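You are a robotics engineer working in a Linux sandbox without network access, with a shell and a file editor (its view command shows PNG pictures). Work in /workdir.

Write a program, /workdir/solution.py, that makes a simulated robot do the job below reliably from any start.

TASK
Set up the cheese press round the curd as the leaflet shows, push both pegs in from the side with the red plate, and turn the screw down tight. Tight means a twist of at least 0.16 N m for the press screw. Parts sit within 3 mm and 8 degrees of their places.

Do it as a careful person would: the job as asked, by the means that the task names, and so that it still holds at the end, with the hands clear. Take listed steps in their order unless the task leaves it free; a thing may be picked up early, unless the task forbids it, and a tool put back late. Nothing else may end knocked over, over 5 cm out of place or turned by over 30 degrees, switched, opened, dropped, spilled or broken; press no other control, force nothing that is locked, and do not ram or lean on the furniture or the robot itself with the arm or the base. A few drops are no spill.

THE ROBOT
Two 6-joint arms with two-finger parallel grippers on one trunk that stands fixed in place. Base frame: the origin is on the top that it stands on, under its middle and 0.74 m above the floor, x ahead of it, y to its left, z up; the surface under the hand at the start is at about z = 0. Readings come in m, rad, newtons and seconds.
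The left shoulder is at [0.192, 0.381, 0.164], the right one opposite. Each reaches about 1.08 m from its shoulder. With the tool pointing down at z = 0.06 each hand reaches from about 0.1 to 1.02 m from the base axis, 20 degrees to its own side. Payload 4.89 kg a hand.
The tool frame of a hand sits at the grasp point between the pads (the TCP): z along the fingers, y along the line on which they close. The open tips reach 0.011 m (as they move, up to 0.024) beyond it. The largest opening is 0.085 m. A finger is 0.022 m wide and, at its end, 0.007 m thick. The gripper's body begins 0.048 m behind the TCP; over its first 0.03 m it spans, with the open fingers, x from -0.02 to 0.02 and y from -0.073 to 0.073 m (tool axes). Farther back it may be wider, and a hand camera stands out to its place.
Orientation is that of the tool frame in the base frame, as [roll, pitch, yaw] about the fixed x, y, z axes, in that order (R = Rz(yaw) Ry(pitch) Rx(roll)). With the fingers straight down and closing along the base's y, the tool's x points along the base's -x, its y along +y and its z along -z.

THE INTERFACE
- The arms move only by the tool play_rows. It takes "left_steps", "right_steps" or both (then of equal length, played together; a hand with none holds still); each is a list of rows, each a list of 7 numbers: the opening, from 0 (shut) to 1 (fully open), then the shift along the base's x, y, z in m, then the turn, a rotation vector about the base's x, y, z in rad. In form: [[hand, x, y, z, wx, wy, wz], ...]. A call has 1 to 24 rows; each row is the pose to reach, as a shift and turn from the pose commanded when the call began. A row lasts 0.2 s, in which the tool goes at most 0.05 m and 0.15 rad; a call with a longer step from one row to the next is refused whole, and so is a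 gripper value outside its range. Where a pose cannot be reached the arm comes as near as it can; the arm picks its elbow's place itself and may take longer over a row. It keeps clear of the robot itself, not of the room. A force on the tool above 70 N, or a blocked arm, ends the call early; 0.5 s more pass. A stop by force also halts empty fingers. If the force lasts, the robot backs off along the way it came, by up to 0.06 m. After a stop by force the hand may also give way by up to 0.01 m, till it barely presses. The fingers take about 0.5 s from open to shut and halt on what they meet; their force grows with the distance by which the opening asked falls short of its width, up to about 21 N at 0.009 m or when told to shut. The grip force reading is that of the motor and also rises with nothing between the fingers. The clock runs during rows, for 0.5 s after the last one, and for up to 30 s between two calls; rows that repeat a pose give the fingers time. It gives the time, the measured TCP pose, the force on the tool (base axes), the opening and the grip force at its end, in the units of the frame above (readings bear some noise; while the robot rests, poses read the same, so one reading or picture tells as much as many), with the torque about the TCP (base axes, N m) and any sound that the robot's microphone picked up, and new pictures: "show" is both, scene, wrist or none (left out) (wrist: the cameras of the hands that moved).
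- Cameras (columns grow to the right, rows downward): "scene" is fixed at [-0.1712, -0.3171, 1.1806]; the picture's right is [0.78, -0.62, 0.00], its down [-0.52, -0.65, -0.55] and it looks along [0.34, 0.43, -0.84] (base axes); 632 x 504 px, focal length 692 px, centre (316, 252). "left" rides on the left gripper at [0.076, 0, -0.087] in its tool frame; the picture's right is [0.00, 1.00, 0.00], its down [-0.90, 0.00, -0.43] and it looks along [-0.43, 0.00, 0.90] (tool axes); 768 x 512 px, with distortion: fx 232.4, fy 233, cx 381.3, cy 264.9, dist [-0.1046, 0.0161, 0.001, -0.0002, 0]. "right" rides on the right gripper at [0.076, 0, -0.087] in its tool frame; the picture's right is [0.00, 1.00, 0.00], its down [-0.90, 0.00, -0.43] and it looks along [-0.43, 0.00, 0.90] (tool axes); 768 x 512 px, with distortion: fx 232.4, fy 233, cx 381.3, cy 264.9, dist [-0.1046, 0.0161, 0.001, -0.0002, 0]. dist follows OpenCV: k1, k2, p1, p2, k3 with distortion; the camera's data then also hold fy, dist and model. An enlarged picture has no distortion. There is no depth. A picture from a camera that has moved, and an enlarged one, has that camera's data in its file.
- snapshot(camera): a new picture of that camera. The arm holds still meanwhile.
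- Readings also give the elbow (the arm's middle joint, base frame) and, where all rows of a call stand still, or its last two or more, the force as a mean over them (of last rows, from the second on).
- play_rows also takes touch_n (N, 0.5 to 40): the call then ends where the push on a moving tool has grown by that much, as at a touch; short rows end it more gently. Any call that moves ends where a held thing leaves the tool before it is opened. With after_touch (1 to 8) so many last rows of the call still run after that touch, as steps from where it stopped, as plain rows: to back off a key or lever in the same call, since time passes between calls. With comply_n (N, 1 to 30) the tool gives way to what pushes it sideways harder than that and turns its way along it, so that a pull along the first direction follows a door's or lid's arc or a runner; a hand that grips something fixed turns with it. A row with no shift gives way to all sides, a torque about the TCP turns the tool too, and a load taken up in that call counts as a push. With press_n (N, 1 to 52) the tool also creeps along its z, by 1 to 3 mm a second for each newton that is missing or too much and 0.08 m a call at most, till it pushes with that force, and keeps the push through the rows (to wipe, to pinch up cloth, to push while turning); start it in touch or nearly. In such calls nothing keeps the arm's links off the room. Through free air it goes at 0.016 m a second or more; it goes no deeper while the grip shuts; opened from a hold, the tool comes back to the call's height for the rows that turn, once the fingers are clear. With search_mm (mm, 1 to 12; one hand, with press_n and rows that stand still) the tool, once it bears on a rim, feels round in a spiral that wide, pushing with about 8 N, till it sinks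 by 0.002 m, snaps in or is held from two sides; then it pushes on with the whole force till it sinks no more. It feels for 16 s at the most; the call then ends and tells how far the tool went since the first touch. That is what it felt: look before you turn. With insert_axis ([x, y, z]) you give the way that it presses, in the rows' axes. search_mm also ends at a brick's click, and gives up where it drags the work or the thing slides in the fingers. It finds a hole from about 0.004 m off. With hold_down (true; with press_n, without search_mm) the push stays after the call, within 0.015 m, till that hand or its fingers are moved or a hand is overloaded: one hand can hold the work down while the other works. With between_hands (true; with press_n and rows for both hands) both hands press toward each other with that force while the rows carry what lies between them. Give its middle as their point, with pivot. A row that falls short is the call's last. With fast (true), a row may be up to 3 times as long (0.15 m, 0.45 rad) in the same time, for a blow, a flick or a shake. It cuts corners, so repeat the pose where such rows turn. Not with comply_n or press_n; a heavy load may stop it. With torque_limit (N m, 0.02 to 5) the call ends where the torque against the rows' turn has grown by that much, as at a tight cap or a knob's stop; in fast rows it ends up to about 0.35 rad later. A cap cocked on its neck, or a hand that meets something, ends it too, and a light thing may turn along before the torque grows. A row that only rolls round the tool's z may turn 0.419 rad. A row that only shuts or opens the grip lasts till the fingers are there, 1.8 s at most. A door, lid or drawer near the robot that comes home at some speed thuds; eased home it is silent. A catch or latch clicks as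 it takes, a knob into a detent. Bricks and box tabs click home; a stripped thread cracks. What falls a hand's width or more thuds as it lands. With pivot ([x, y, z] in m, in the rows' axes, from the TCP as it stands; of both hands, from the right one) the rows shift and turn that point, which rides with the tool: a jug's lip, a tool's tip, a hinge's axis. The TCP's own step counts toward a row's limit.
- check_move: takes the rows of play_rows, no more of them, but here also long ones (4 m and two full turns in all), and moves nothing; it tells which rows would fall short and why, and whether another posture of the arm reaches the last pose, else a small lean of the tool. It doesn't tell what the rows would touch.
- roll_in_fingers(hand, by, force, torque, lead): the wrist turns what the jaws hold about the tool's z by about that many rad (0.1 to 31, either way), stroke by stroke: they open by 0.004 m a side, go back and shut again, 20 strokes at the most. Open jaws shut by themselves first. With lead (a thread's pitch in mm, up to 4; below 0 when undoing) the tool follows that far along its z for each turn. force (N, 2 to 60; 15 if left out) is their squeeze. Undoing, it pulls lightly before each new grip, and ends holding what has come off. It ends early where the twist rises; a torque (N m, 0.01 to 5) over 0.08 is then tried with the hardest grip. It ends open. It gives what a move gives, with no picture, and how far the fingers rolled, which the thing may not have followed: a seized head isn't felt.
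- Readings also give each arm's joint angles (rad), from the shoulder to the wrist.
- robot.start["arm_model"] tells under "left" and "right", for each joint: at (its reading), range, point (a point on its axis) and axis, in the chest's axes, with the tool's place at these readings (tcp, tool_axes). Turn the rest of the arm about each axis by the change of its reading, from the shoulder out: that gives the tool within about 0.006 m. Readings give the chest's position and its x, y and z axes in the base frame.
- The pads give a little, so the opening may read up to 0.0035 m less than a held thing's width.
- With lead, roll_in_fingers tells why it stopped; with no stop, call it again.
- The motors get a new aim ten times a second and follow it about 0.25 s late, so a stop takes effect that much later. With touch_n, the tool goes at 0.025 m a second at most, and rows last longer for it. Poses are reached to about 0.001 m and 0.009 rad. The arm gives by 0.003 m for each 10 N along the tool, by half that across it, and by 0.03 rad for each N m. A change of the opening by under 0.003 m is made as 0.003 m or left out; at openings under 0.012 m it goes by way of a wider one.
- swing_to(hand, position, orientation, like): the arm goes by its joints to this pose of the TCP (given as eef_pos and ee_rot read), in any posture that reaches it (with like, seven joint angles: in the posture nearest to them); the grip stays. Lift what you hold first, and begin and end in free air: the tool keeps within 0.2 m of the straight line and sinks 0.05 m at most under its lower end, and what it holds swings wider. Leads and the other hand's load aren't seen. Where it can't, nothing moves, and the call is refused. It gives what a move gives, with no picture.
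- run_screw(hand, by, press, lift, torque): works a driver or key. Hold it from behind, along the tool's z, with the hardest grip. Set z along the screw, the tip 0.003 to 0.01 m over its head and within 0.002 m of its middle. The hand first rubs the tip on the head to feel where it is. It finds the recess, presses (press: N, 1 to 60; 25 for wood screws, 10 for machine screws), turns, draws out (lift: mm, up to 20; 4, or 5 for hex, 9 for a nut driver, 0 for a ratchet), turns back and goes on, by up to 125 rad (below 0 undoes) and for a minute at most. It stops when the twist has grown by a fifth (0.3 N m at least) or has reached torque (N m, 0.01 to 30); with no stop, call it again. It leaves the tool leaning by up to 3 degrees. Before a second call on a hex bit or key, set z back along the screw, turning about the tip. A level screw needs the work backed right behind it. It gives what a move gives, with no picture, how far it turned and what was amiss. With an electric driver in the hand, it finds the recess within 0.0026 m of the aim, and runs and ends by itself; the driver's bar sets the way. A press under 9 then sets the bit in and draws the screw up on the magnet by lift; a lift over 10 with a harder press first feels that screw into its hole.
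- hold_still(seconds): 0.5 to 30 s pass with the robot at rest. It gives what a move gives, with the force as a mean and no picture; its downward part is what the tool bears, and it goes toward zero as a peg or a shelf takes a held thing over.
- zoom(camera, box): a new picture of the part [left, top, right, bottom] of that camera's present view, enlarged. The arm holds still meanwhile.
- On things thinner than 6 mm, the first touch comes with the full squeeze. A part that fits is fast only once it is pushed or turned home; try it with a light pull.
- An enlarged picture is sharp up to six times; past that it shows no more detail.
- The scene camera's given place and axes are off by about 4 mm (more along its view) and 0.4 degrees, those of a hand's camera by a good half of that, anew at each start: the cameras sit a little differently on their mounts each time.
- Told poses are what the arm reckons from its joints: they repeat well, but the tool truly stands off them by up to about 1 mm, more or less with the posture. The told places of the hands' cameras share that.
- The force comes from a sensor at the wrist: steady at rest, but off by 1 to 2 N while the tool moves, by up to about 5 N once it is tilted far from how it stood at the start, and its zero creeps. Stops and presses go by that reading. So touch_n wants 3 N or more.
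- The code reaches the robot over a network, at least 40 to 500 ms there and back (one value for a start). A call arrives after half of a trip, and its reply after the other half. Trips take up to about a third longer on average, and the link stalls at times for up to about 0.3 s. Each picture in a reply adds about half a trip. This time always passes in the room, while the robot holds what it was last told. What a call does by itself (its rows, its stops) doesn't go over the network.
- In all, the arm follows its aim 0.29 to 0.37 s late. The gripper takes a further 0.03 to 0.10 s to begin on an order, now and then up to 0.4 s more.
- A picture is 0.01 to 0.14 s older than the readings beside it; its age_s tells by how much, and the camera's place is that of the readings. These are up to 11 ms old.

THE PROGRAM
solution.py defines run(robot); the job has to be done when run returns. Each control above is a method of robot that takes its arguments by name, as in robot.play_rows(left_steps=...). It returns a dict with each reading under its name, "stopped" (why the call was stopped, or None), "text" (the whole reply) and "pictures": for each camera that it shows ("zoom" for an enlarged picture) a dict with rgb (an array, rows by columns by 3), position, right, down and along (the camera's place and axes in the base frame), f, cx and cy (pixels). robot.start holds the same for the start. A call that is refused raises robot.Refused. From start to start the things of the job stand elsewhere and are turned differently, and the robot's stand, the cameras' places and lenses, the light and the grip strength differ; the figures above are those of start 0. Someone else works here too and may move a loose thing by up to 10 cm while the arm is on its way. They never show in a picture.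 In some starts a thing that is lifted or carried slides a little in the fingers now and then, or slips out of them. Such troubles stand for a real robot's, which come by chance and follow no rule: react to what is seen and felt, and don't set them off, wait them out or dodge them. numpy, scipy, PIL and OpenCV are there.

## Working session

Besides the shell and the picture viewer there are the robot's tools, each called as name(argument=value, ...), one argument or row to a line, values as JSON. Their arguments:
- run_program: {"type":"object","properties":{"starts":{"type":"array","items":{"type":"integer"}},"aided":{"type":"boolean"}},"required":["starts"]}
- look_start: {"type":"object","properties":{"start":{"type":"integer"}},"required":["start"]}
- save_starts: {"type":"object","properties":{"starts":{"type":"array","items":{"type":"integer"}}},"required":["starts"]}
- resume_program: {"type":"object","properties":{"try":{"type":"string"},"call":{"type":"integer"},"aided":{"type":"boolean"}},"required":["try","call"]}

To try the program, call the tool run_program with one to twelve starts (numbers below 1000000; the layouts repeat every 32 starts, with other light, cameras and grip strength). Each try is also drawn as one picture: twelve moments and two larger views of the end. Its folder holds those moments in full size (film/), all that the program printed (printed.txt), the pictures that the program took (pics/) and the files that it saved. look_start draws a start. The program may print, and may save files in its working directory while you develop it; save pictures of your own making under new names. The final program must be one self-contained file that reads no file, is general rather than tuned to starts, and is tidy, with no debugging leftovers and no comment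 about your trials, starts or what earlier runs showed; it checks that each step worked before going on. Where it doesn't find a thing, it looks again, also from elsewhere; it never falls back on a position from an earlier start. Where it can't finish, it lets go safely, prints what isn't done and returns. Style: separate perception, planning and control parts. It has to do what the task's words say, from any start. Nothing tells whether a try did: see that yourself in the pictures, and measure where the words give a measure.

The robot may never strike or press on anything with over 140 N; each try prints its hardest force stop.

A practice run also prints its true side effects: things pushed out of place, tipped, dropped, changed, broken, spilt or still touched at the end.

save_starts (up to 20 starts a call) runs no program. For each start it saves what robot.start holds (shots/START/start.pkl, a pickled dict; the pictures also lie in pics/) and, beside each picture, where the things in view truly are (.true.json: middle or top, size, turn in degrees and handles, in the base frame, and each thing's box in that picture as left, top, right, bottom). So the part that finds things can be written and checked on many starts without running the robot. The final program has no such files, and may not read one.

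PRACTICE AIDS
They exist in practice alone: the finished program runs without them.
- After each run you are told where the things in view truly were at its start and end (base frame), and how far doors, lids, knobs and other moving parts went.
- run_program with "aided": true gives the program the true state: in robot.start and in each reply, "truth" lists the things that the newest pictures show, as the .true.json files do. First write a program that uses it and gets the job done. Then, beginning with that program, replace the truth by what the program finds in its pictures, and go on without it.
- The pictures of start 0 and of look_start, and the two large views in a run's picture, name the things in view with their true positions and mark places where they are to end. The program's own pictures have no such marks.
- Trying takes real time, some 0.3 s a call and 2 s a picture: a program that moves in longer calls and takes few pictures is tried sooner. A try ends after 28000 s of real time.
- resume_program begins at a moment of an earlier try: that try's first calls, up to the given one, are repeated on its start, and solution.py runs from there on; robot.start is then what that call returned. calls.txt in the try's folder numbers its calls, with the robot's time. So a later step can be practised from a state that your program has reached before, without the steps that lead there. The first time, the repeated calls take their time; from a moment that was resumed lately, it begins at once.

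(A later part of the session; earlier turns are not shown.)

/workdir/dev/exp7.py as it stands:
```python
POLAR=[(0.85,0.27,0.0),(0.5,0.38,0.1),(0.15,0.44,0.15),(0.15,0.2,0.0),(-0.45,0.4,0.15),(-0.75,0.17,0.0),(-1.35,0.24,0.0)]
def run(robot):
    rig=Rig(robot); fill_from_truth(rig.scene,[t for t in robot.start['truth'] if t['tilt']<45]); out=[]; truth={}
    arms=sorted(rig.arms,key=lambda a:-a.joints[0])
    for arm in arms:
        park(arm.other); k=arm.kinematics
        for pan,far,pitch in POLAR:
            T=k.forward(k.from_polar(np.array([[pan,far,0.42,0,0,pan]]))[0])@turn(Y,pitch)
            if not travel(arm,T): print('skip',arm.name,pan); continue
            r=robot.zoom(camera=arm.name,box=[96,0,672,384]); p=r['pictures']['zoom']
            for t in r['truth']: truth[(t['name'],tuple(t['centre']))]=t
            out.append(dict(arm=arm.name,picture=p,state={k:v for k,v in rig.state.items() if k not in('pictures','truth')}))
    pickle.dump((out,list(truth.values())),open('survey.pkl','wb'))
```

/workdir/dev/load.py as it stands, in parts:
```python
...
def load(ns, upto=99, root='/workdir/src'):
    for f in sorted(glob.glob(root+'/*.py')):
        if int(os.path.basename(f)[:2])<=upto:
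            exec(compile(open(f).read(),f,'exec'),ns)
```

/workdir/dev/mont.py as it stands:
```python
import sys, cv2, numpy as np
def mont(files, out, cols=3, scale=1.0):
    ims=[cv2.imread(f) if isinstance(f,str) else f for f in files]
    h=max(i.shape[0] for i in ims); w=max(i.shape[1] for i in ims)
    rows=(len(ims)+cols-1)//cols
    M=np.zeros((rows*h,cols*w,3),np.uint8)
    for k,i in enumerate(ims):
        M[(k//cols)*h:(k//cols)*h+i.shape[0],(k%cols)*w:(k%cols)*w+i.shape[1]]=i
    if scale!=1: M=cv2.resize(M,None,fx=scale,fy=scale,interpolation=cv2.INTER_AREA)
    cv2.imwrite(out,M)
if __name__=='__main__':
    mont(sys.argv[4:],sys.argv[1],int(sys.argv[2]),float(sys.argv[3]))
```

run_program(
  starts=[1,2,4,6,7,9,12,15,16,17,18,19],
  aided=true,
)

```text
start 1: the program ran to its end; ended at 49 s after 29 calls; force stops 0; side effects: none; picture: runs/022_start1/film.png
truly, at the start (base frame, m): cheese press base middle [0.376, 0.031, 0.021], turned 15.0 degrees; press post middle [0.315, -0.121, 0.096], turned -19.0 degrees; locking peg middle [0.396, -0.112, 0.006], turned -137.0 degrees; press post middle [0.265, -0.248, 0.096], turned -39.0 degrees; locking peg middle [0.534, -0.378, 0.006], turned -99.0 degrees; whey dish middle [0.236, 0.225, 0.012], turned -92.0 degrees; drainer middle [0.222, 0.345, 0.009], turned 94.0 degrees; round curd middle [0.31, 0.347, 0.018], turned -177.0 degrees; mould hoop middle [0.383, 0.191, 0.026], turned -150.0 degrees; follower middle [0.119, -0.179, 0.017], turned -117.0 degrees; pressure block middle [0.185, -0.372, 0.013], turned -91.0 degrees; cross beam middle [0.164, 0.021, 0.015], turned -106.0 degrees; press screw middle [0.358, -0.301, 0.016], turned 150.0 degrees; leaflet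 middle [0.629, 0.057, 0.133], turned -90.0 degrees; gingerbread man middle [0.46, -0.445, 0.045], turned -90.0 degrees; door gable middle [0.475, -0.575, 0.059], turned -90.0 degrees
truly, at the end (base frame, m): cheese press base middle [0.376, 0.031, 0.021], turned 15.0 degrees; press post middle [0.315, -0.121, 0.096], turned -19.0 degrees; locking peg middle [0.396, -0.112, 0.006], turned -137.0 degrees; press post middle [0.265, -0.248, 0.096], turned -39.0 degrees; locking peg middle [0.534, -0.378, 0.006], turned -99.0 degrees; whey dish middle [0.236, 0.225, 0.012], turned -92.0 degrees; drainer middle [0.222, 0.345, 0.009], turned 94.0 degrees; round curd middle [0.31, 0.347, 0.018], turned -177.0 degrees; mould hoop middle [0.383, 0.191, 0.026], turned -150.0 degrees; follower middle [0.119, -0.179, 0.017], turned -117.0 degrees; pressure block middle [0.185, -0.372, 0.013], turned -91.0 degrees; cross beam middle [0.164, 0.021, 0.015], turned -106.0 degrees; press screw middle [0.358, -0.301, 0.016], turned 150.0 degrees; sugar stick middle [0.224, -0.815, 0.015], turned 0.0 degrees; stick rest middle [0.225, -0.815, 0.008], turned 0.0 degrees; side wall middle [0.375, -0.575, 0.038], turned -90.0 degrees
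truly, parts that move: hall door turns from 0 (shut) to 100 (open) degrees: 69 at the start, 69 to 69 on the way, 69 at the end; hall door handle turns from 0 (shut) to 40 (open) degrees: -0 at the start, -0 to -0 on the way, -0 at the end

start 2: the program ran to its end; ended at 50 s after 29 calls; force stops 0; side effects: none; picture: runs/022_start2/film.png
truly, at the start (base frame, m): cheese press base middle [0.349, 0.012, 0.021], turned 91.0 degrees; press post middle [0.181, -0.185, 0.096], turned 175.0 degrees; locking peg middle [0.316, -0.348, 0.006], turned -2.0 degrees; press post middle [0.592, -0.237, 0.096], turned 13.0 degrees; locking peg middle [0.252, -0.197, 0.006], turned 58.0 degrees; whey dish middle [0.144, 0.274, 0.012], turned 128.0 degrees; drainer middle [0.318, 0.472, 0.009], turned -74.0 degrees; round curd middle [0.273, 0.362, 0.018], turned 87.0 degrees; mould hoop middle [0.432, 0.228, 0.026], turned 36.0 degrees; follower middle [0.355, -0.174, 0.017], turned -59.0 degrees; pressure block middle [0.247, -0.261, 0.013], turned 96.0 degrees; cross beam middle [0.181, 0.024, 0.015], turned -100.0 degrees; press screw middle [0.406, -0.338, 0.016], turned -146.0 degrees; leaflet middle [0.61, 0.028, 0.133], turned -89.0 degrees; gingerbread man middle [0.46, -0.445, 0.045], turned -90.0 degrees; post holder middle [0.445, -0.24, 0.017], turned -90.0 degrees
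truly, at the end (base frame, m): cheese press base middle [0.349, 0.012, 0.021], turned 91.0 degrees; press post middle [0.181, -0.185, 0.096], turned 175.0 degrees; locking peg middle [0.316, -0.348, 0.006], turned -2.0 degrees; press post middle [0.592, -0.237, 0.096], turned 13.0 degrees; locking peg middle [0.252, -0.197, 0.006], turned 58.0 degrees; whey dish middle [0.144, 0.274, 0.012], turned 128.0 degrees; drainer middle [0.318, 0.472, 0.009], turned -74.0 degrees; round curd middle [0.273, 0.362, 0.018], turned 87.0 degrees; mould hoop middle [0.432, 0.228, 0.026], turned 36.0 degrees; follower middle [0.355, -0.174, 0.017], turned -59.0 degrees; pressure block middle [0.247, -0.261, 0.013], turned 96.0 degrees; cross beam middle [0.181, 0.024, 0.015], turned -100.0 degrees; press screw middle [0.406, -0.338, 0.016], turned -146.0 degrees; sugar stick middle [0.224, -0.815, 0.015], turned 0.0 degrees; stick rest middle [0.225, -0.815, 0.008], turned 0.0 degrees; side wall middle [0.375, -0.575, 0.038], turned -90.0 degrees
truly, parts that move: hall door turns from 0 (shut) to 100 (open) degrees: 69 at the start, 69 to 69 on the way, 69 at the end; hall door handle turns from 0 (shut) to 40 (open) degrees: -0 at the start, -0 to -0 on the way, -0 at the end

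start 4: the program ran to its end; ended at 47 s after 29 calls; force stops 0; side effects: none; picture: runs/022_start4/film.png
truly, at the start (base frame, m): cheese press base middle [0.352, 0.019, 0.021], turned -98.0 degrees; press post middle [0.104, -0.24, 0.014], turned -154.0 degrees; press post middle [0.592, -0.245, 0.096], turned 164.0 degrees; locking peg middle [0.562, -0.31, 0.006], turned -15.0 degrees; whey dish middle [0.093, 0.2, 0.012], turned 116.0 degrees; drainer middle [0.255, 0.383, 0.009], turned 35.0 degrees; round curd middle [0.245, 0.264, 0.018], turned 140.0 degrees; mould hoop middle [0.113, -0.032, 0.026], turned 129.0 degrees; follower middle [0.291, -0.169, 0.017], turned 112.0 degrees; pressure block middle [0.267, -0.253, 0.013], turned 43.0 degrees; cross beam middle [0.23, 0.015, 0.015], turned -90.0 degrees; press screw middle [0.355, -0.372, 0.016], turned -162.0 degrees; leaflet middle [0.599, 0.082, 0.133], turned -84.0 degrees; post holder middle [0.445, -0.24, 0.017], turned -90.0 degrees; gingerbread man middle [0.46, -0.445, 0.045], turned -90.0 degrees; yellow lollipop middle [0.355, -0.457, 0.037], turned -90.0 degrees
truly, at the end (base frame, m): cheese press base middle [0.352, 0.019, 0.021], turned -98.0 degrees; press post middle [0.592, -0.245, 0.096], turned 164.0 degrees; locking peg middle [0.562, -0.31, 0.006], turned -15.0 degrees; whey dish middle [0.093, 0.2, 0.012], turned 116.0 degrees; drainer middle [0.255, 0.383, 0.009], turned 35.0 degrees; round curd middle [0.245, 0.264, 0.018], turned 140.0 degrees; mould hoop middle [0.113, -0.032, 0.026], turned 129.0 degrees; follower middle [0.291, -0.169, 0.017], turned 112.0 degrees; pressure block middle [0.267, -0.253, 0.013], turned 43.0 degrees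; cross beam middle [0.23, 0.015, 0.015], turned -90.0 degrees; press screw middle [0.355, -0.372, 0.016], turned -162.0 degrees; sugar stick middle [0.224, -0.815, 0.015], turned 0.0 degrees; stick rest middle [0.225, -0.815, 0.008], turned 0.0 degrees; side wall middle [0.375, -0.575, 0.038], turned -90.0 degrees; garden board middle [0.38, -0.815, 0.011], turned -90.0 degrees; roof panel middle [0.275, -0.575, 0.013], turned -4.0 degrees
truly, parts that move: hall door turns from 0 (shut) to 100 (open) degrees: 69 at the start, 69 to 69 on the way, 69 at the end; hall door handle turns from 0 (shut) to 40 (open) degrees: -0 at the start, -0 to -0 on the way, -0 at the end

start 6: the program ran to its end; ended at 39 s after 22 calls; force stops 0; side effects: none; picture: runs/022_start6/film.png
truly, at the start (base frame, m): cheese press base middle [0.339, 0.014, 0.021], turned -91.0 degrees; press post middle [0.297, -0.171, 0.096], turned -4.0 degrees; locking peg middle [0.349, -0.207, 0.007], turned 16.0 degrees; press post middle [0.14, -0.2, 0.096], turned -24.0 degrees; locking peg middle [0.353, -0.376, 0.006], turned 121.0 degrees; whey dish middle [0.145, 0.224, 0.012], turned 101.0 degrees; drainer middle [0.249, 0.362, 0.009], turned 104.0 degrees; round curd middle [0.385, 0.435, 0.018], turned -180.0 degrees; mould hoop middle [0.381, 0.228, 0.026], turned 29.0 degrees; follower middle [0.173, -0.353, 0.017], turned 94.0 degrees; pressure block middle [0.456, -0.108, 0.013], turned -80.0 degrees; cross beam middle [0.143, 0.009, 0.015], turned -66.0 degrees; press screw middle [0.466, 0.089, 0.016], turned 72.0 degrees; leaflet middle [0.624, 0.052, 0.133], turned -89.0 degrees; post holder middle [0.445, -0.24, 0.017], turned -90.0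 degrees; gingerbread man middle [0.46, -0.445, 0.045], turned -90.0 degrees
truly, at the end (base frame, m): cheese press base middle [0.339, 0.014, 0.021], turned -91.0 degrees; press post middle [0.297, -0.171, 0.096], turned -4.0 degrees; locking peg middle [0.349, -0.207, 0.007], turned 16.0 degrees; press post middle [0.14, -0.2, 0.096], turned -24.0 degrees; locking peg middle [0.353, -0.376, 0.006], turned 121.0 degrees; whey dish middle [0.145, 0.224, 0.012], turned 101.0 degrees; drainer middle [0.249, 0.362, 0.009], turned 104.0 degrees; round curd middle [0.385, 0.435, 0.018], turned -180.0 degrees; mould hoop middle [0.381, 0.228, 0.026], turned 29.0 degrees; follower middle [0.173, -0.353, 0.017], turned 94.0 degrees; pressure block middle [0.456, -0.108, 0.013], turned -80.0 degrees; cross beam middle [0.143, 0.009, 0.015], turned -66.0 degrees; press screw middle [0.466, 0.089, 0.016], turned 72.0 degrees; post holder middle [0.445, -0.24, 0.017], turned -90.0 degrees; red lollipop middle [0.27, -0.433, 0.037], turned -90.0 degrees; peg rest middle [0.26, -0.34, 0.007], turned -90.0 degrees
truly, parts that move: hall door turns from 0 (shut) to 100 (open) degrees: 69 at the start, 69 to 69 on the way, 69 at the end; hall door handle turns from 0 (shut) to 40 (open) degrees: -0 at the start, -0 to -0 on the way, -0 at the end
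cannot park right
skip right -0.45
skip right -0.75
skip right -1.35

start 7: the program ran to its end; ended at 51 s after 29 calls; force stops 0; side effects: none; picture: runs/022_start7/film.png
truly, at the start (base frame, m): cheese press base middle [0.368, 0.017, 0.021], turned -87.0 degrees; press post middle [0.381, -0.247, 0.096], turned 0.0 degrees; locking peg middle [0.175, -0.217, 0.006], turned -151.0 degrees; press post middle [0.483, -0.071, 0.096], turned 132.0 degrees; locking peg middle [0.315, -0.249, 0.006], turned 56.0 degrees; whey dish middle [0.291, 0.228, 0.012], turned -90.0 degrees; drainer middle [0.164, 0.252, 0.009], turned -145.0 degrees; round curd middle [0.438, 0.213, 0.018], turned 53.0 degrees; mould hoop middle [0.301, 0.457, 0.026], turned 136.0 degrees; follower middle [0.335, -0.159, 0.017], turned 17.0 degrees; pressure block middle [0.44, -0.373, 0.013], turned 154.0 degrees; cross beam middle [0.241, -0.071, 0.015], turned 86.0 degrees; press screw middle [0.035, -0.177, 0.016], turned -81.0 degrees; leaflet middle [0.627, 0.066, 0.133], turned -90.0 degrees; post holder middle [0.445, -0.24, 0.017], turned -90.0 degrees; gingerbread man middle [0.46, -0.445, 0.045], turned -90.0 degrees
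truly, at the end (base frame, m): cheese press base middle [0.368, 0.017, 0.021], turned -87.0 degrees; press post middle [0.381, -0.247, 0.096], turned 0.0 degrees; locking peg middle [0.175, -0.217, 0.006], turned -151.0 degrees; press post middle [0.483, -0.071, 0.096], turned 132.0 degrees; locking peg middle [0.315, -0.249, 0.006], turned 56.0 degrees; whey dish middle [0.291, 0.228, 0.012], turned -90.0 degrees; drainer middle [0.164, 0.252, 0.009], turned -145.0 degrees; round curd middle [0.438, 0.213, 0.018], turned 53.0 degrees; mould hoop middle [0.301, 0.457, 0.026], turned 136.0 degrees; follower middle [0.335, -0.159, 0.017], turned 17.0 degrees; pressure block middle [0.44, -0.373, 0.013], turned 154.0 degrees; cross beam middle [0.241, -0.071, 0.015], turned 86.0 degrees; press screw middle [0.035, -0.177, 0.016], turned -81.0 degrees; sugar stick middle [0.224, -0.815, 0.015], turned 0.0 degrees; stick rest middle [0.225, -0.815, 0.008], turned 0.0 degrees; side wall middle [0.375, -0.575, 0.038], turned -90.0 degrees
truly, parts that move: hall door turns from 0 (shut) to 100 (open) degrees: 69 at the start, 69 to 69 on the way, 69 at the end; hall door handle turns from 0 (shut) to 40 (open) degrees: -0 at the start, -0 to -0 on the way, -0 at the end

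start 9: the program ran to its end; ended at 49 s after 29 calls; force stops 0; side effects: none; picture: runs/022_start9/film.png
truly, at the start (base frame, m): cheese press base middle [0.367, 0.013, 0.021], turned 98.0 degrees; press post middle [0.367, -0.33, 0.096], turned 55.0 degrees; locking peg middle [0.272, -0.138, 0.006], turned -7.0 degrees; press post middle [0.158, -0.138, 0.025], turned -44.0 degrees; locking peg middle [0.373, -0.261, 0.006], turned -48.0 degrees; whey dish middle [0.062, 0.141, 0.012], turned 176.0 degrees; drainer middle [0.261, 0.443, 0.009], turned 68.0 degrees; round curd middle [0.291, 0.31, 0.018], turned 54.0 degrees; mould hoop middle [0.419, 0.228, 0.026], turned -81.0 degrees; follower middle [0.279, -0.191, 0.017], turned 159.0 degrees; pressure block middle [0.167, -0.213, 0.013], turned -20.0 degrees; cross beam middle [0.22, 0.029, 0.015], turned -94.0 degrees; press screw middle [0.391, -0.171, 0.016], turned -12.0 degrees; leaflet middle [0.624, 0.076, 0.133], turned -89.0 degrees; gingerbread man middle [0.46, -0.445, 0.045], turned -90.0 degrees; post holder middle [0.451, -0.233, 0.017], turned -83.0 degrees
truly, at the end (base frame, m): cheese press base middle [0.367, 0.013, 0.021], turned 98.0 degrees; press post middle [0.367, -0.33, 0.096], turned 55.0 degrees; locking peg middle [0.272, -0.138, 0.006], turned -7.0 degrees; press post middle [0.158, -0.138, 0.025], turned -44.0 degrees; locking peg middle [0.373, -0.261, 0.006], turned -48.0 degrees; whey dish middle [0.062, 0.141, 0.012], turned 176.0 degrees; drainer middle [0.261, 0.443, 0.009], turned 68.0 degrees; round curd middle [0.291, 0.31, 0.018], turned 54.0 degrees; mould hoop middle [0.419, 0.228, 0.026], turned -81.0 degrees; follower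 middle [0.279, -0.191, 0.017], turned 159.0 degrees; pressure block middle [0.167, -0.213, 0.013], turned -20.0 degrees; cross beam middle [0.22, 0.029, 0.015], turned -94.0 degrees; press screw middle [0.391, -0.171, 0.016], turned -12.0 degrees; sugar stick middle [0.224, -0.815, 0.015], turned 0.0 degrees; stick rest middle [0.225, -0.815, 0.008], turned 0.0 degrees; side wall middle [0.375, -0.575, 0.038], turned -90.0 degrees
truly, parts that move: hall door turns from 0 (shut) to 100 (open) degrees: 69 at the start, 69 to 69 on the way, 69 at the end; hall door handle turns from 0 (shut) to 40 (open) degrees: -0 at the start, -0 to -0 on the way, -0 at the end

start 12: the program ran to its end; ended at 43 s after 29 calls; force stops 0; side effects: none; picture: runs/022_start12/film.png
truly, at the start (base frame, m): cheese press base middle [0.382, -0.046, 0.021], turned -98.0 degrees; press post middle [0.088, -0.11, 0.096], turned 8.0 degrees; locking peg middle [0.54, -0.316, 0.006], turned 103.0 degrees; press post middle [0.23, -0.175, 0.015], turned 51.0 degrees; locking peg middle [0.24, -0.125, 0.007], turned -179.0 degrees; whey dish middle [0.263, 0.215, 0.012], turned -84.0 degrees; drainer middle [0.28, 0.389, 0.009], turned -116.0 degrees; round curd middle [0.458, 0.225, 0.018], turned -69.0 degrees; mould hoop middle [0.426, 0.131, 0.026], turned -4.0 degrees; follower middle [0.045, -0.297, 0.017], turned -3.0 degrees; pressure block middle [0.235, -0.037, 0.013], turned 119.0 degrees; cross beam middle [0.162, 0.096, 0.015], turned -92.0 degrees; press screw middle [0.165, -0.184, 0.016], turned 5.0 degrees; leaflet middle [0.619, 0.005, 0.133], turned -90.0 degrees; gingerbread man middle [0.46, -0.495, 0.045], turned -90.0 degrees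; door gable middle [0.475, -0.625, 0.059], turned -90.0 degrees
truly, at the end (base frame, m): cheese press base middle [0.382, -0.046, 0.021], turned -98.0 degrees; press post middle [0.088, -0.11, 0.096], turned 8.0 degrees; locking peg middle [0.54, -0.316, 0.006], turned 103.0 degrees; press post middle [0.23, -0.175, 0.015], turned 51.0 degrees; locking peg middle [0.24, -0.125, 0.007], turned -179.0 degrees; whey dish middle [0.263, 0.215, 0.012], turned -84.0 degrees; drainer middle [0.28, 0.389, 0.009], turned -116.0 degrees; round curd middle [0.458, 0.225, 0.018], turned -69.0 degrees; mould hoop middle [0.426, 0.131, 0.026], turned -4.0 degrees; follower middle [0.045, -0.297, 0.017], turned -3.0 degrees; pressure block middle [0.235, -0.037, 0.013], turned 119.0 degrees; cross beam middle [0.162, 0.096, 0.015], turned -92.0 degrees; press screw middle [0.165, -0.184, 0.016], turned 5.0 degrees; side wall middle [0.375, -0.625, 0.038], turned -90.0 degrees; roof panel middle [0.275, -0.625, 0.013], turned -4.0 degrees; sugar stick middle [0.224, -0.865, 0.015], turned 0.0 degrees
truly, parts that move: hall door turns from 0 (shut) to 100 (open) degrees: 69 at the start, 69 to 69 on the way, 69 at the end; hall door handle turns from 0 (shut) to 40 (open) degrees: -0 at the start, -0 to -0 on the way, -0 at the end

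start 15: the program ran to its end; ended at 54 s after 29 calls; force stops 0; side effects: none; picture: runs/022_start15/film.png
truly, at the start (base frame, m): cheese press base middle [0.337, -0.077, 0.021], turned -92.0 degrees; press post middle [0.472, -0.043, 0.096], turned -122.0 degrees; locking peg middle [0.15, -0.553, 0.006], turned -151.0 degrees; press post middle [0.339, -0.367, 0.096], turned 177.0 degrees; locking peg middle [0.311, -0.26, 0.006], turned -50.0 degrees; whey dish middle [0.329, 0.136, 0.012], turned -91.0 degrees; drainer middle [0.328, 0.28, 0.009], turned -49.0 degrees; round curd middle [0.481, 0.275, 0.021], turned 120.0 degrees; mould hoop middle [0.472, 0.081, 0.026], turned -6.0 degrees; follower middle [0.14, -0.223, 0.017], turned -5.0 degrees; pressure block middle [0.12, -0.111, 0.013], turned 106.0 degrees; cross beam middle [0.23, -0.085, 0.015], turned -90.0 degrees; press screw middle [0.219, -0.316, 0.016], turned -5.0 degrees; yellow lollipop middle [0.355, -0.557, 0.037], turned -90.0 degrees; leaflet middle [0.619, -0.045, 0.133], turned -90.0 degrees; red lollipop middle [0.27, -0.533, 0.037], turned -90.0 degrees
truly, at the end (base frame, m): cheese press base middle [0.337, -0.077, 0.021], turned -92.0 degrees; press post middle [0.472, -0.043, 0.096], turned -122.0 degrees; locking peg middle [0.15, -0.553, 0.006], turned -151.0 degrees; press post middle [0.339, -0.367, 0.096], turned 177.0 degrees; locking peg middle [0.311, -0.26, 0.006], turned -50.0 degrees; whey dish middle [0.329, 0.136, 0.012], turned -91.0 degrees; drainer middle [0.328, 0.28, 0.009], turned -49.0 degrees; round curd middle [0.481, 0.275, 0.021], turned 120.0 degrees; mould hoop middle [0.472, 0.081, 0.026], turned -6.0 degrees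; follower middle [0.14, -0.223, 0.017], turned -5.0 degrees; pressure block middle [0.12, -0.111, 0.013], turned 106.0 degrees; cross beam middle [0.23, -0.085, 0.015], turned -90.0 degrees; press screw middle [0.219, -0.316, 0.016], turned -5.0 degrees; side wall middle [0.375, -0.675, 0.038], turned -90.0 degrees; hall door middle [0.039, 0.933, 0.214], turned to 69.0 degrees (shut 0.0, open 100.0); roof panel middle [0.275, -0.675, 0.013], turned -4.0 degrees
truly, parts that move: hall door turns from 0 (shut) to 100 (open) degrees: 69 at the start, 69 to 69 on the way, 69 at the end; hall door handle turns from 0 (shut) to 40 (open) degrees: -0 at the start, -0 to -0 on the way, -0 at the end

start 16: the program ran to its end; ended at 53 s after 30 calls; force stops 0; side effects: none; picture: runs/022_start16/film.png
truly, at the start (base frame, m): cheese press base middle [0.338, 0.012, 0.021], turned -90.0 degrees; press post middle [0.448, -0.06, 0.096], turned -111.0 degrees; locking peg middle [0.39, -0.374, 0.006], turned -120.0 degrees; press post middle [0.287, -0.212, 0.017], turned 65.0 degrees; locking peg middle [0.236, -0.24, 0.006], turned -46.0 degrees; whey dish middle [0.268, 0.229, 0.012], turned -3.0 degrees; drainer middle [0.23, 0.365, 0.009], turned 167.0 degrees; round curd middle [0.555, 0.369, 0.018], turned -115.0 degrees; mould hoop middle [0.45, 0.201, 0.026], turned 102.0 degrees; follower middle [0.188, -0.157, 0.017], turned -12.0 degrees; pressure block middle [0.32, -0.133, 0.013], turned -97.0 degrees; press screw middle [0.381, -0.181, 0.016], turned 176.0 degrees; leaflet middle [0.621, 0.046, 0.133], turned -90.0 degrees; post holder middle [0.445, -0.24, 0.017], turned -90.0 degrees; gingerbread man middle [0.46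, -0.445, 0.045], turned -90.0 degrees; curd saucer middle [0.41, 0.335, 0.004], turned -90.0 degrees
truly, at the end (base frame, m): cheese press base middle [0.338, 0.012, 0.021], turned -90.0 degrees; press post middle [0.448, -0.06, 0.096], turned -111.0 degrees; locking peg middle [0.39, -0.374, 0.006], turned -120.0 degrees; press post middle [0.287, -0.212, 0.017], turned 65.0 degrees; whey dish middle [0.268, 0.229, 0.012], turned -3.0 degrees; drainer middle [0.23, 0.365, 0.009], turned 167.0 degrees; round curd middle [0.555, 0.369, 0.018], turned -115.0 degrees; mould hoop middle [0.45, 0.201, 0.026], turned 102.0 degrees; follower middle [0.188, -0.157, 0.017], turned -12.0 degrees; pressure block middle [0.32, -0.133, 0.013], turned -97.0 degrees; cross beam middle [0.144, 0.013, 0.015], turned 60.0 degrees; press screw middle [0.381, -0.181, 0.016], turned 176.0 degrees; sugar stick middle [0.224, -0.815, 0.015], turned 0.0 degrees; stick rest middle [0.225, -0.815, 0.008], turned 0.0 degrees; side wall middle [0.375, -0.575, 0.038], turned -90.0 degrees; garden board middle [0.38, -0.815, 0.011], turned -90.0 degrees
truly, parts that move: hall door turns from 0 (shut) to 100 (open) degrees: 69 at the start, 69 to 69 on the way, 69 at the end; hall door handle turns from 0 (shut) to 40 (open) degrees: -0 at the start, -0 to -0 on the way, -0 at the end

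start 17: the program ran to its end; ended at 45 s after 29 calls; force stops 0; side effects: none; picture: runs/022_start17/film.png
truly, at the start (base frame, m): cheese press base middle [0.361, -0.078, 0.021], turned -89.0 degrees; press post middle [0.62, -0.437, 0.096], turned 47.0 degrees; locking peg middle [0.284, -0.318, 0.006], turned -94.0 degrees; press post middle [0.47, -0.187, 0.096], turned 28.0 degrees; locking peg middle [0.266, -0.362, 0.006], turned -68.0 degrees; whey dish middle [0.245, 0.133, 0.012], turned -95.0 degrees; drainer middle [0.276, 0.279, 0.009], turned 109.0 degrees; round curd middle [0.553, 0.234, 0.018], turned 142.0 degrees; mould hoop middle [0.452, 0.331, 0.026], turned -90.0 degrees; follower middle [0.137, -0.284, 0.017], turned -57.0 degrees; pressure block middle [0.615, -0.3, 0.013], turned 80.0 degrees; cross beam middle [0.223, -0.091, 0.015], turned -100.0 degrees; press screw middle [0.407, -0.279, 0.044], turned -40.0 degrees; post holder middle [0.445, -0.34, 0.017], turned -90.0 degrees; leaflet middle [0.619, -0.045, 0.133], turned -90.0 degrees; gingerbread man middle [0.46, -0.545, 0.045], turned -90.0 degrees
truly, at the end (base frame, m): cheese press base middle [0.361, -0.078, 0.021], turned -89.0 degrees; press post middle [0.62, -0.437, 0.096], turned 47.0 degrees; locking peg middle [0.284, -0.318, 0.006], turned -94.0 degrees; press post middle [0.47, -0.187, 0.096], turned 28.0 degrees; locking peg middle [0.266, -0.362, 0.006], turned -68.0 degrees; whey dish middle [0.245, 0.133, 0.012], turned -95.0 degrees; drainer middle [0.276, 0.279, 0.009], turned 109.0 degrees; round curd middle [0.553, 0.234, 0.018], turned 142.0 degrees; mould hoop middle [0.452, 0.331, 0.026], turned -90.0 degrees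; follower middle [0.137, -0.284, 0.017], turned -57.0 degrees; pressure block middle [0.615, -0.3, 0.013], turned 80.0 degrees; cross beam middle [0.223, -0.091, 0.015], turned -100.0 degrees; press screw middle [0.407, -0.279, 0.044], turned -40.0 degrees; side wall middle [0.375, -0.675, 0.038], turned -90.0 degrees; hall door middle [0.04, 0.933, 0.214], turned to 69.0 degrees (shut 0.0, open 100.0); roof panel middle [0.275, -0.675, 0.013], turned -4.0 degrees
truly, parts that move: hall door turns from 0 (shut) to 100 (open) degrees: 69 at the start, 69 to 69 on the way, 69 at the end; hall door handle turns from 0 (shut) to 40 (open) degrees: -0 at the start, -0 to -0 on the way, -0 at the end

start 18: the program ran to its end; ended at 42 s after 28 calls; force stops 0; side effects: none; picture: runs/022_start18/film.png
truly, at the start (base frame, m): cheese press base middle [0.343, 0.121, 0.021], turned -93.0 degrees; press post middle [0.451, 0.229, 0.096], turned 53.0 degrees; locking peg middle [0.145, -0.235, 0.006], turned 32.0 degrees; press post middle [0.341, -0.043, 0.096], turned -154.0 degrees; locking peg middle [0.152, -0.335, 0.006], turned -88.0 degrees; whey dish middle [0.25, 0.318, 0.012], turned -93.0 degrees; drainer middle [0.277, 0.473, 0.009], turned -88.0 degrees; round curd middle [0.344, 0.603, 0.018], turned -58.0 degrees; mould hoop middle [0.37, 0.309, 0.026], turned -84.0 degrees; follower middle [0.132, 0.127, 0.017], turned 59.0 degrees; pressure block middle [0.312, -0.108, 0.013], turned -93.0 degrees; cross beam middle [0.224, 0.092, 0.015], turned -87.0 degrees; press screw middle [0.458, 0.025, 0.016], turned -179.0 degrees; leaflet middle [0.623, 0.168, 0.133], turned -89.0 degrees; post holder middle [0.445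, -0.14, 0.017], turned -90.0 degrees; curd saucer middle [0.41, 0.435, 0.004], turned -90.0 degrees
truly, at the end (base frame, m): cheese press base middle [0.343, 0.121, 0.021], turned -93.0 degrees; press post middle [0.451, 0.229, 0.096], turned 53.0 degrees; press post middle [0.341, -0.043, 0.096], turned -154.0 degrees; locking peg middle [0.152, -0.335, 0.006], turned -88.0 degrees; whey dish middle [0.25, 0.318, 0.012], turned -93.0 degrees; drainer middle [0.277, 0.473, 0.009], turned -88.0 degrees; round curd middle [0.344, 0.603, 0.018], turned -58.0 degrees; mould hoop middle [0.37, 0.309, 0.026], turned -84.0 degrees; follower middle [0.132, 0.127, 0.017], turned 59.0 degrees; pressure block middle [0.312, -0.108, 0.013], turned -93.0 degrees; cross beam middle [0.224, 0.092, 0.015], turned -87.0 degrees; press screw middle [0.458, 0.025, 0.016], turned -179.0 degrees; sugar stick middle [0.224, -0.715, 0.015], turned 0.0 degrees; stick rest middle [0.225, -0.715, 0.008], turned 0.0 degrees; garden board middle [0.38, -0.715, 0.011], turned -90.0 degrees; side wall middle [0.375, -0.475, 0.038], turned -90.0 degrees

start 19: the program ran to its end; ended at 44 s after 28 calls; force stops 0; side effects: none; picture: runs/022_start19/film.png
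truly, at the start (base frame, m): cheese press base middle [0.347, 0.226, 0.021], turned -160.0 degrees; press post middle [0.595, -0.034, 0.096], turned -48.0 degrees; locking peg middle [0.522, 0.025, 0.006], turned 27.0 degrees; press post middle [0.586, -0.119, 0.096], turned 144.0 degrees; locking peg middle [0.124, -0.12, 0.006], turned 161.0 degrees; whey dish middle [0.247, 0.447, 0.012], turned -56.0 degrees; drainer middle [0.123, 0.623, 0.009], turned -98.0 degrees; round curd middle [0.395, 0.643, 0.018], turned 44.0 degrees; mould hoop middle [0.412, 0.426, 0.026], turned -26.0 degrees; follower middle [0.288, 0.053, 0.017], turned 43.0 degrees; pressure block middle [0.142, -0.017, 0.013], turned -118.0 degrees; cross beam middle [0.161, 0.18, 0.015], turned 91.0 degrees; press screw middle [0.353, -0.071, 0.016], turned 164.0 degrees; curd saucer middle [0.41, 0.535, 0.004], turned -90.0 degrees; post holder middle [0.445, -0.04, 0.017], turned -90.0 degrees; leaflet middle [0.614, 0.286, 0.133], turned -93.0 degrees
truly, at the end (base frame, m): cheese press base middle [0.347, 0.226, 0.021], turned -160.0 degrees; press post middle [0.595, -0.034, 0.096], turned -48.0 degrees; locking peg middle [0.522, 0.025, 0.006], turned 27.0 degrees; press post middle [0.586, -0.119, 0.096], turned 144.0 degrees; locking peg middle [0.124, -0.12, 0.006], turned 161.0 degrees; whey dish middle [0.247, 0.447, 0.012], turned -56.0 degrees; drainer middle [0.123, 0.623, 0.009], turned -98.0 degrees; round curd middle [0.395, 0.643, 0.018], turned 44.0 degrees; mould hoop middle [0.412, 0.426, 0.026], turned -26.0 degrees; follower middle [0.288, 0.053, 0.017], turned 43.0 degrees; pressure block middle [0.142, -0.017, 0.013], turned -118.0 degrees; cross beam middle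 [0.161, 0.18, 0.015], turned 91.0 degrees; press screw middle [0.353, -0.071, 0.016], turned 164.0 degrees; sugar stick middle [0.224, -0.615, 0.015], turned 0.0 degrees; stick rest middle [0.225, -0.615, 0.008], turned 0.0 degrees; garden board middle [0.38, -0.615, 0.011], turned -90.0 degrees
```

```bash
cd /workdir
python - <<'E'
import pickle
seen={}
for s in (1,2,4,6,7,9,12,15,16,17,18,19):
    out,tr=pickle.load(open(f'/workdir/runs/022_start{s}/survey.pkl','rb'))
    for t in tr:
        if t['name'] not in seen or 'door'==t['name'][-4:]: seen[t['name']]=1; print(s,{k:v for k,v in t.items() if k!='box'}) if t['name'] not in ('cheese press base','press post','locking peg','whey dish','drainer','round curd','mould hoop','follower','pressure block','cross beam','press screw') else 0
import sys; sys.path.insert(0,'/workdir/dev')
from mont import mont
out,tr=pickle.load(open('/workdir/runs/022_start17/survey.pkl','rb'))
import cv2
mont([o['picture']['rgb'][...,::-1] for o in out[4:7]]+[cv2.imread('/workdir/shots/17/pics/000_scene.png')],'/workdir/viz/a.png',2,1)
E
```

```text
1 {'name': 'door gable', 'centre': [0.475, -0.575, 0.059], 'size': [0.147, 0.007, 0.105], 'yaw': -90.0, 'tilt': 0, 'foot_top_z': [0.006, 0.111]}
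1 {'name': 'side wall', 'centre': [0.375, -0.575, 0.038], 'size': [0.122, 0.007, 0.064], 'yaw': -90.0, 'tilt': 0, 'foot_top_z': [0.006, 0.07]}
1 {'name': 'garden board', 'centre': [0.38, -0.815, 0.011], 'size': [0.27, 0.21, 0.022], 'yaw': -90.0, 'tilt': 0, 'foot_top_z': [0.0, 0.022]}
1 {'name': 'leaflet', 'centre': [0.629, 0.057, 0.133], 'size': [0.42, 0.193, 0.265], 'yaw': -90.0, 'tilt': 0, 'foot_top_z': [0.0, 0.265]}
1 {'name': 'hall door', 'centre': [0.04, 1.033, 0.214], 'moves': 'turns', 'axis': [0.0, 0.0, 1.0], 'pivot': [0.198, 1.376, -0.74], 'now': 69.0, 'shut_open': [0.0, 100.0]}
1 {'name': 'peg rest', 'centre': [0.26, -0.34, 0.007], 'size': [0.068, 0.06, 0.014], 'yaw': -90.0, 'tilt': 0, 'foot_top_z': [0.0, 0.014]}
1 {'name': 'post holder', 'centre': [0.446, -0.24, 0.017], 'size': [0.176, 0.064, 0.034], 'yaw': -90.0, 'tilt': 0, 'foot_top_z': [0.0, 0.034]}
1 {'name': 'gingerbread man', 'centre': [0.46, -0.445, 0.045], 'size': [0.054, 0.007, 0.078], 'yaw': -90.0, 'tilt': 0, 'foot_top_z': [0.006, 0.084]}
1 {'name': 'red lollipop', 'centre': [0.27, -0.433, 0.037], 'size': [0.021, 0.021, 0.061], 'yaw': -90.0, 'tilt': 0, 'foot_top_z': [0.006, 0.067]}
1 {'name': 'yellow lollipop', 'centre': [0.355, -0.457, 0.037], 'size': [0.021, 0.021, 0.061], 'yaw': -90.0, 'tilt': 0, 'foot_top_z': [0.006, 0.067]}
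1 {'name': 'sugar stick', 'centre': [0.224, -0.815, 0.015], 'size': [0.012, 0.11, 0.012], 'yaw': 0.0, 'tilt': 6, 'foot_top_z': [0.008, 0.022]}
1 {'name': 'stick rest', 'centre': [0.225, -0.815, 0.008], 'size': [0.032, 0.088, 0.015], 'yaw': 0.0, 'tilt': 0, 'foot_top_z': [0.0, 0.015]}
2 {'name': 'hall door', 'centre': [0.039, 1.033, 0.214], 'moves': 'turns', 'axis': [0.0, 0.0, 1.0], 'pivot': [0.197, 1.376, -0.74], 'now': 69.0, 'shut_open': [0.0, 100.0]}
4 {'name': 'hall door', 'centre': [0.04, 1.033, 0.214], 'moves': 'turns', 'axis': [0.0, 0.0, 1.0], 'pivot': [0.198, 1.376, -0.74], 'now': 69.0, 'shut_open': [0.0, 100.0]}
6 {'name': 'curd saucer', 'centre': [0.41, 0.335, 0.004], 'size': [0.091, 0.091, 0.008], 'yaw': -90.0, 'tilt': 0, 'foot_top_z': [0.0, 0.009]}
6 {'name': 'hall door', 'centre': [0.04, 1.033, 0.214], 'moves': 'turns', 'axis': [0.0, 0.0, 1.0], 'pivot': [0.198, 1.376, -0.74], 'now': 69.0, 'shut_open': [0.0, 100.0]}
7 {'name': 'hall door', 'centre': [0.04, 1.033, 0.214], 'moves': 'turns', 'axis': [0.0, 0.0, 1.0], 'pivot': [0.198, 1.376, -0.74], 'now': 69.0, 'shut_open': [0.0, 100.0]}
9 {'name': 'hall door', 'centre': [0.04, 1.033, 0.214], 'moves': 'turns', 'axis': [0.0, 0.0, 1.0], 'pivot': [0.198, 1.376, -0.74], 'now': 69.0, 'shut_open': [0.0, 100.0]}
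9 {'name': 'hall door handle', 'centre': [-0.063, 0.766, 0.086], 'handles': [[0.018, 0.768, 0.086]], 'moves': 'turns', 'axis': [-0.93, 0.36, 0.0], 'pivot': [-0.058, 0.722, 0.085], 'now': -0.0, 'shut_open': [0.0, 40.0]}
12 {'name': 'wall rack', 'centre': [0.425, -0.625, 0.009], 'size': [0.14, 0.13, 0.018], 'yaw': -90.0, 'tilt': 0, 'foot_top_z': [0.0, 0.018]}
12 {'name': 'hall door', 'centre': [0.04, 0.983, 0.214], 'moves': 'turns', 'axis': [0.0, 0.0, 1.0], 'pivot': [0.198, 1.326, -0.74], 'now': 69.0, 'shut_open': [0.0, 100.0]}
12 {'name': 'roof panel', 'centre': [0.275, -0.625, 0.013], 'size': [0.078, 0.124, 0.025], 'yaw': -4.0, 'tilt': 0, 'foot_top_z': [0.0, 0.025]}
15 {'name': 'hall door', 'centre': [0.039, 0.933, 0.214], 'moves': 'turns', 'axis': [0.0, 0.0, 1.0], 'pivot': [0.197, 1.276, -0.74], 'now': 69.0, 'shut_open': [0.0, 100.0]}
16 {'name': 'hall door', 'centre': [0.04, 1.033, 0.214], 'moves': 'turns', 'axis': [0.0, 0.0, 1.0], 'pivot': [0.198, 1.376, -0.74], 'now': 69.0, 'shut_open': [0.0, 100.0]}
17 {'name': 'hall door', 'centre': [0.04, 0.933, 0.214], 'moves': 'turns', 'axis': [0.0, 0.0, 1.0], 'pivot': [0.198, 1.276, -0.74], 'now': 69.0, 'shut_open': [0.0, 100.0]}
```

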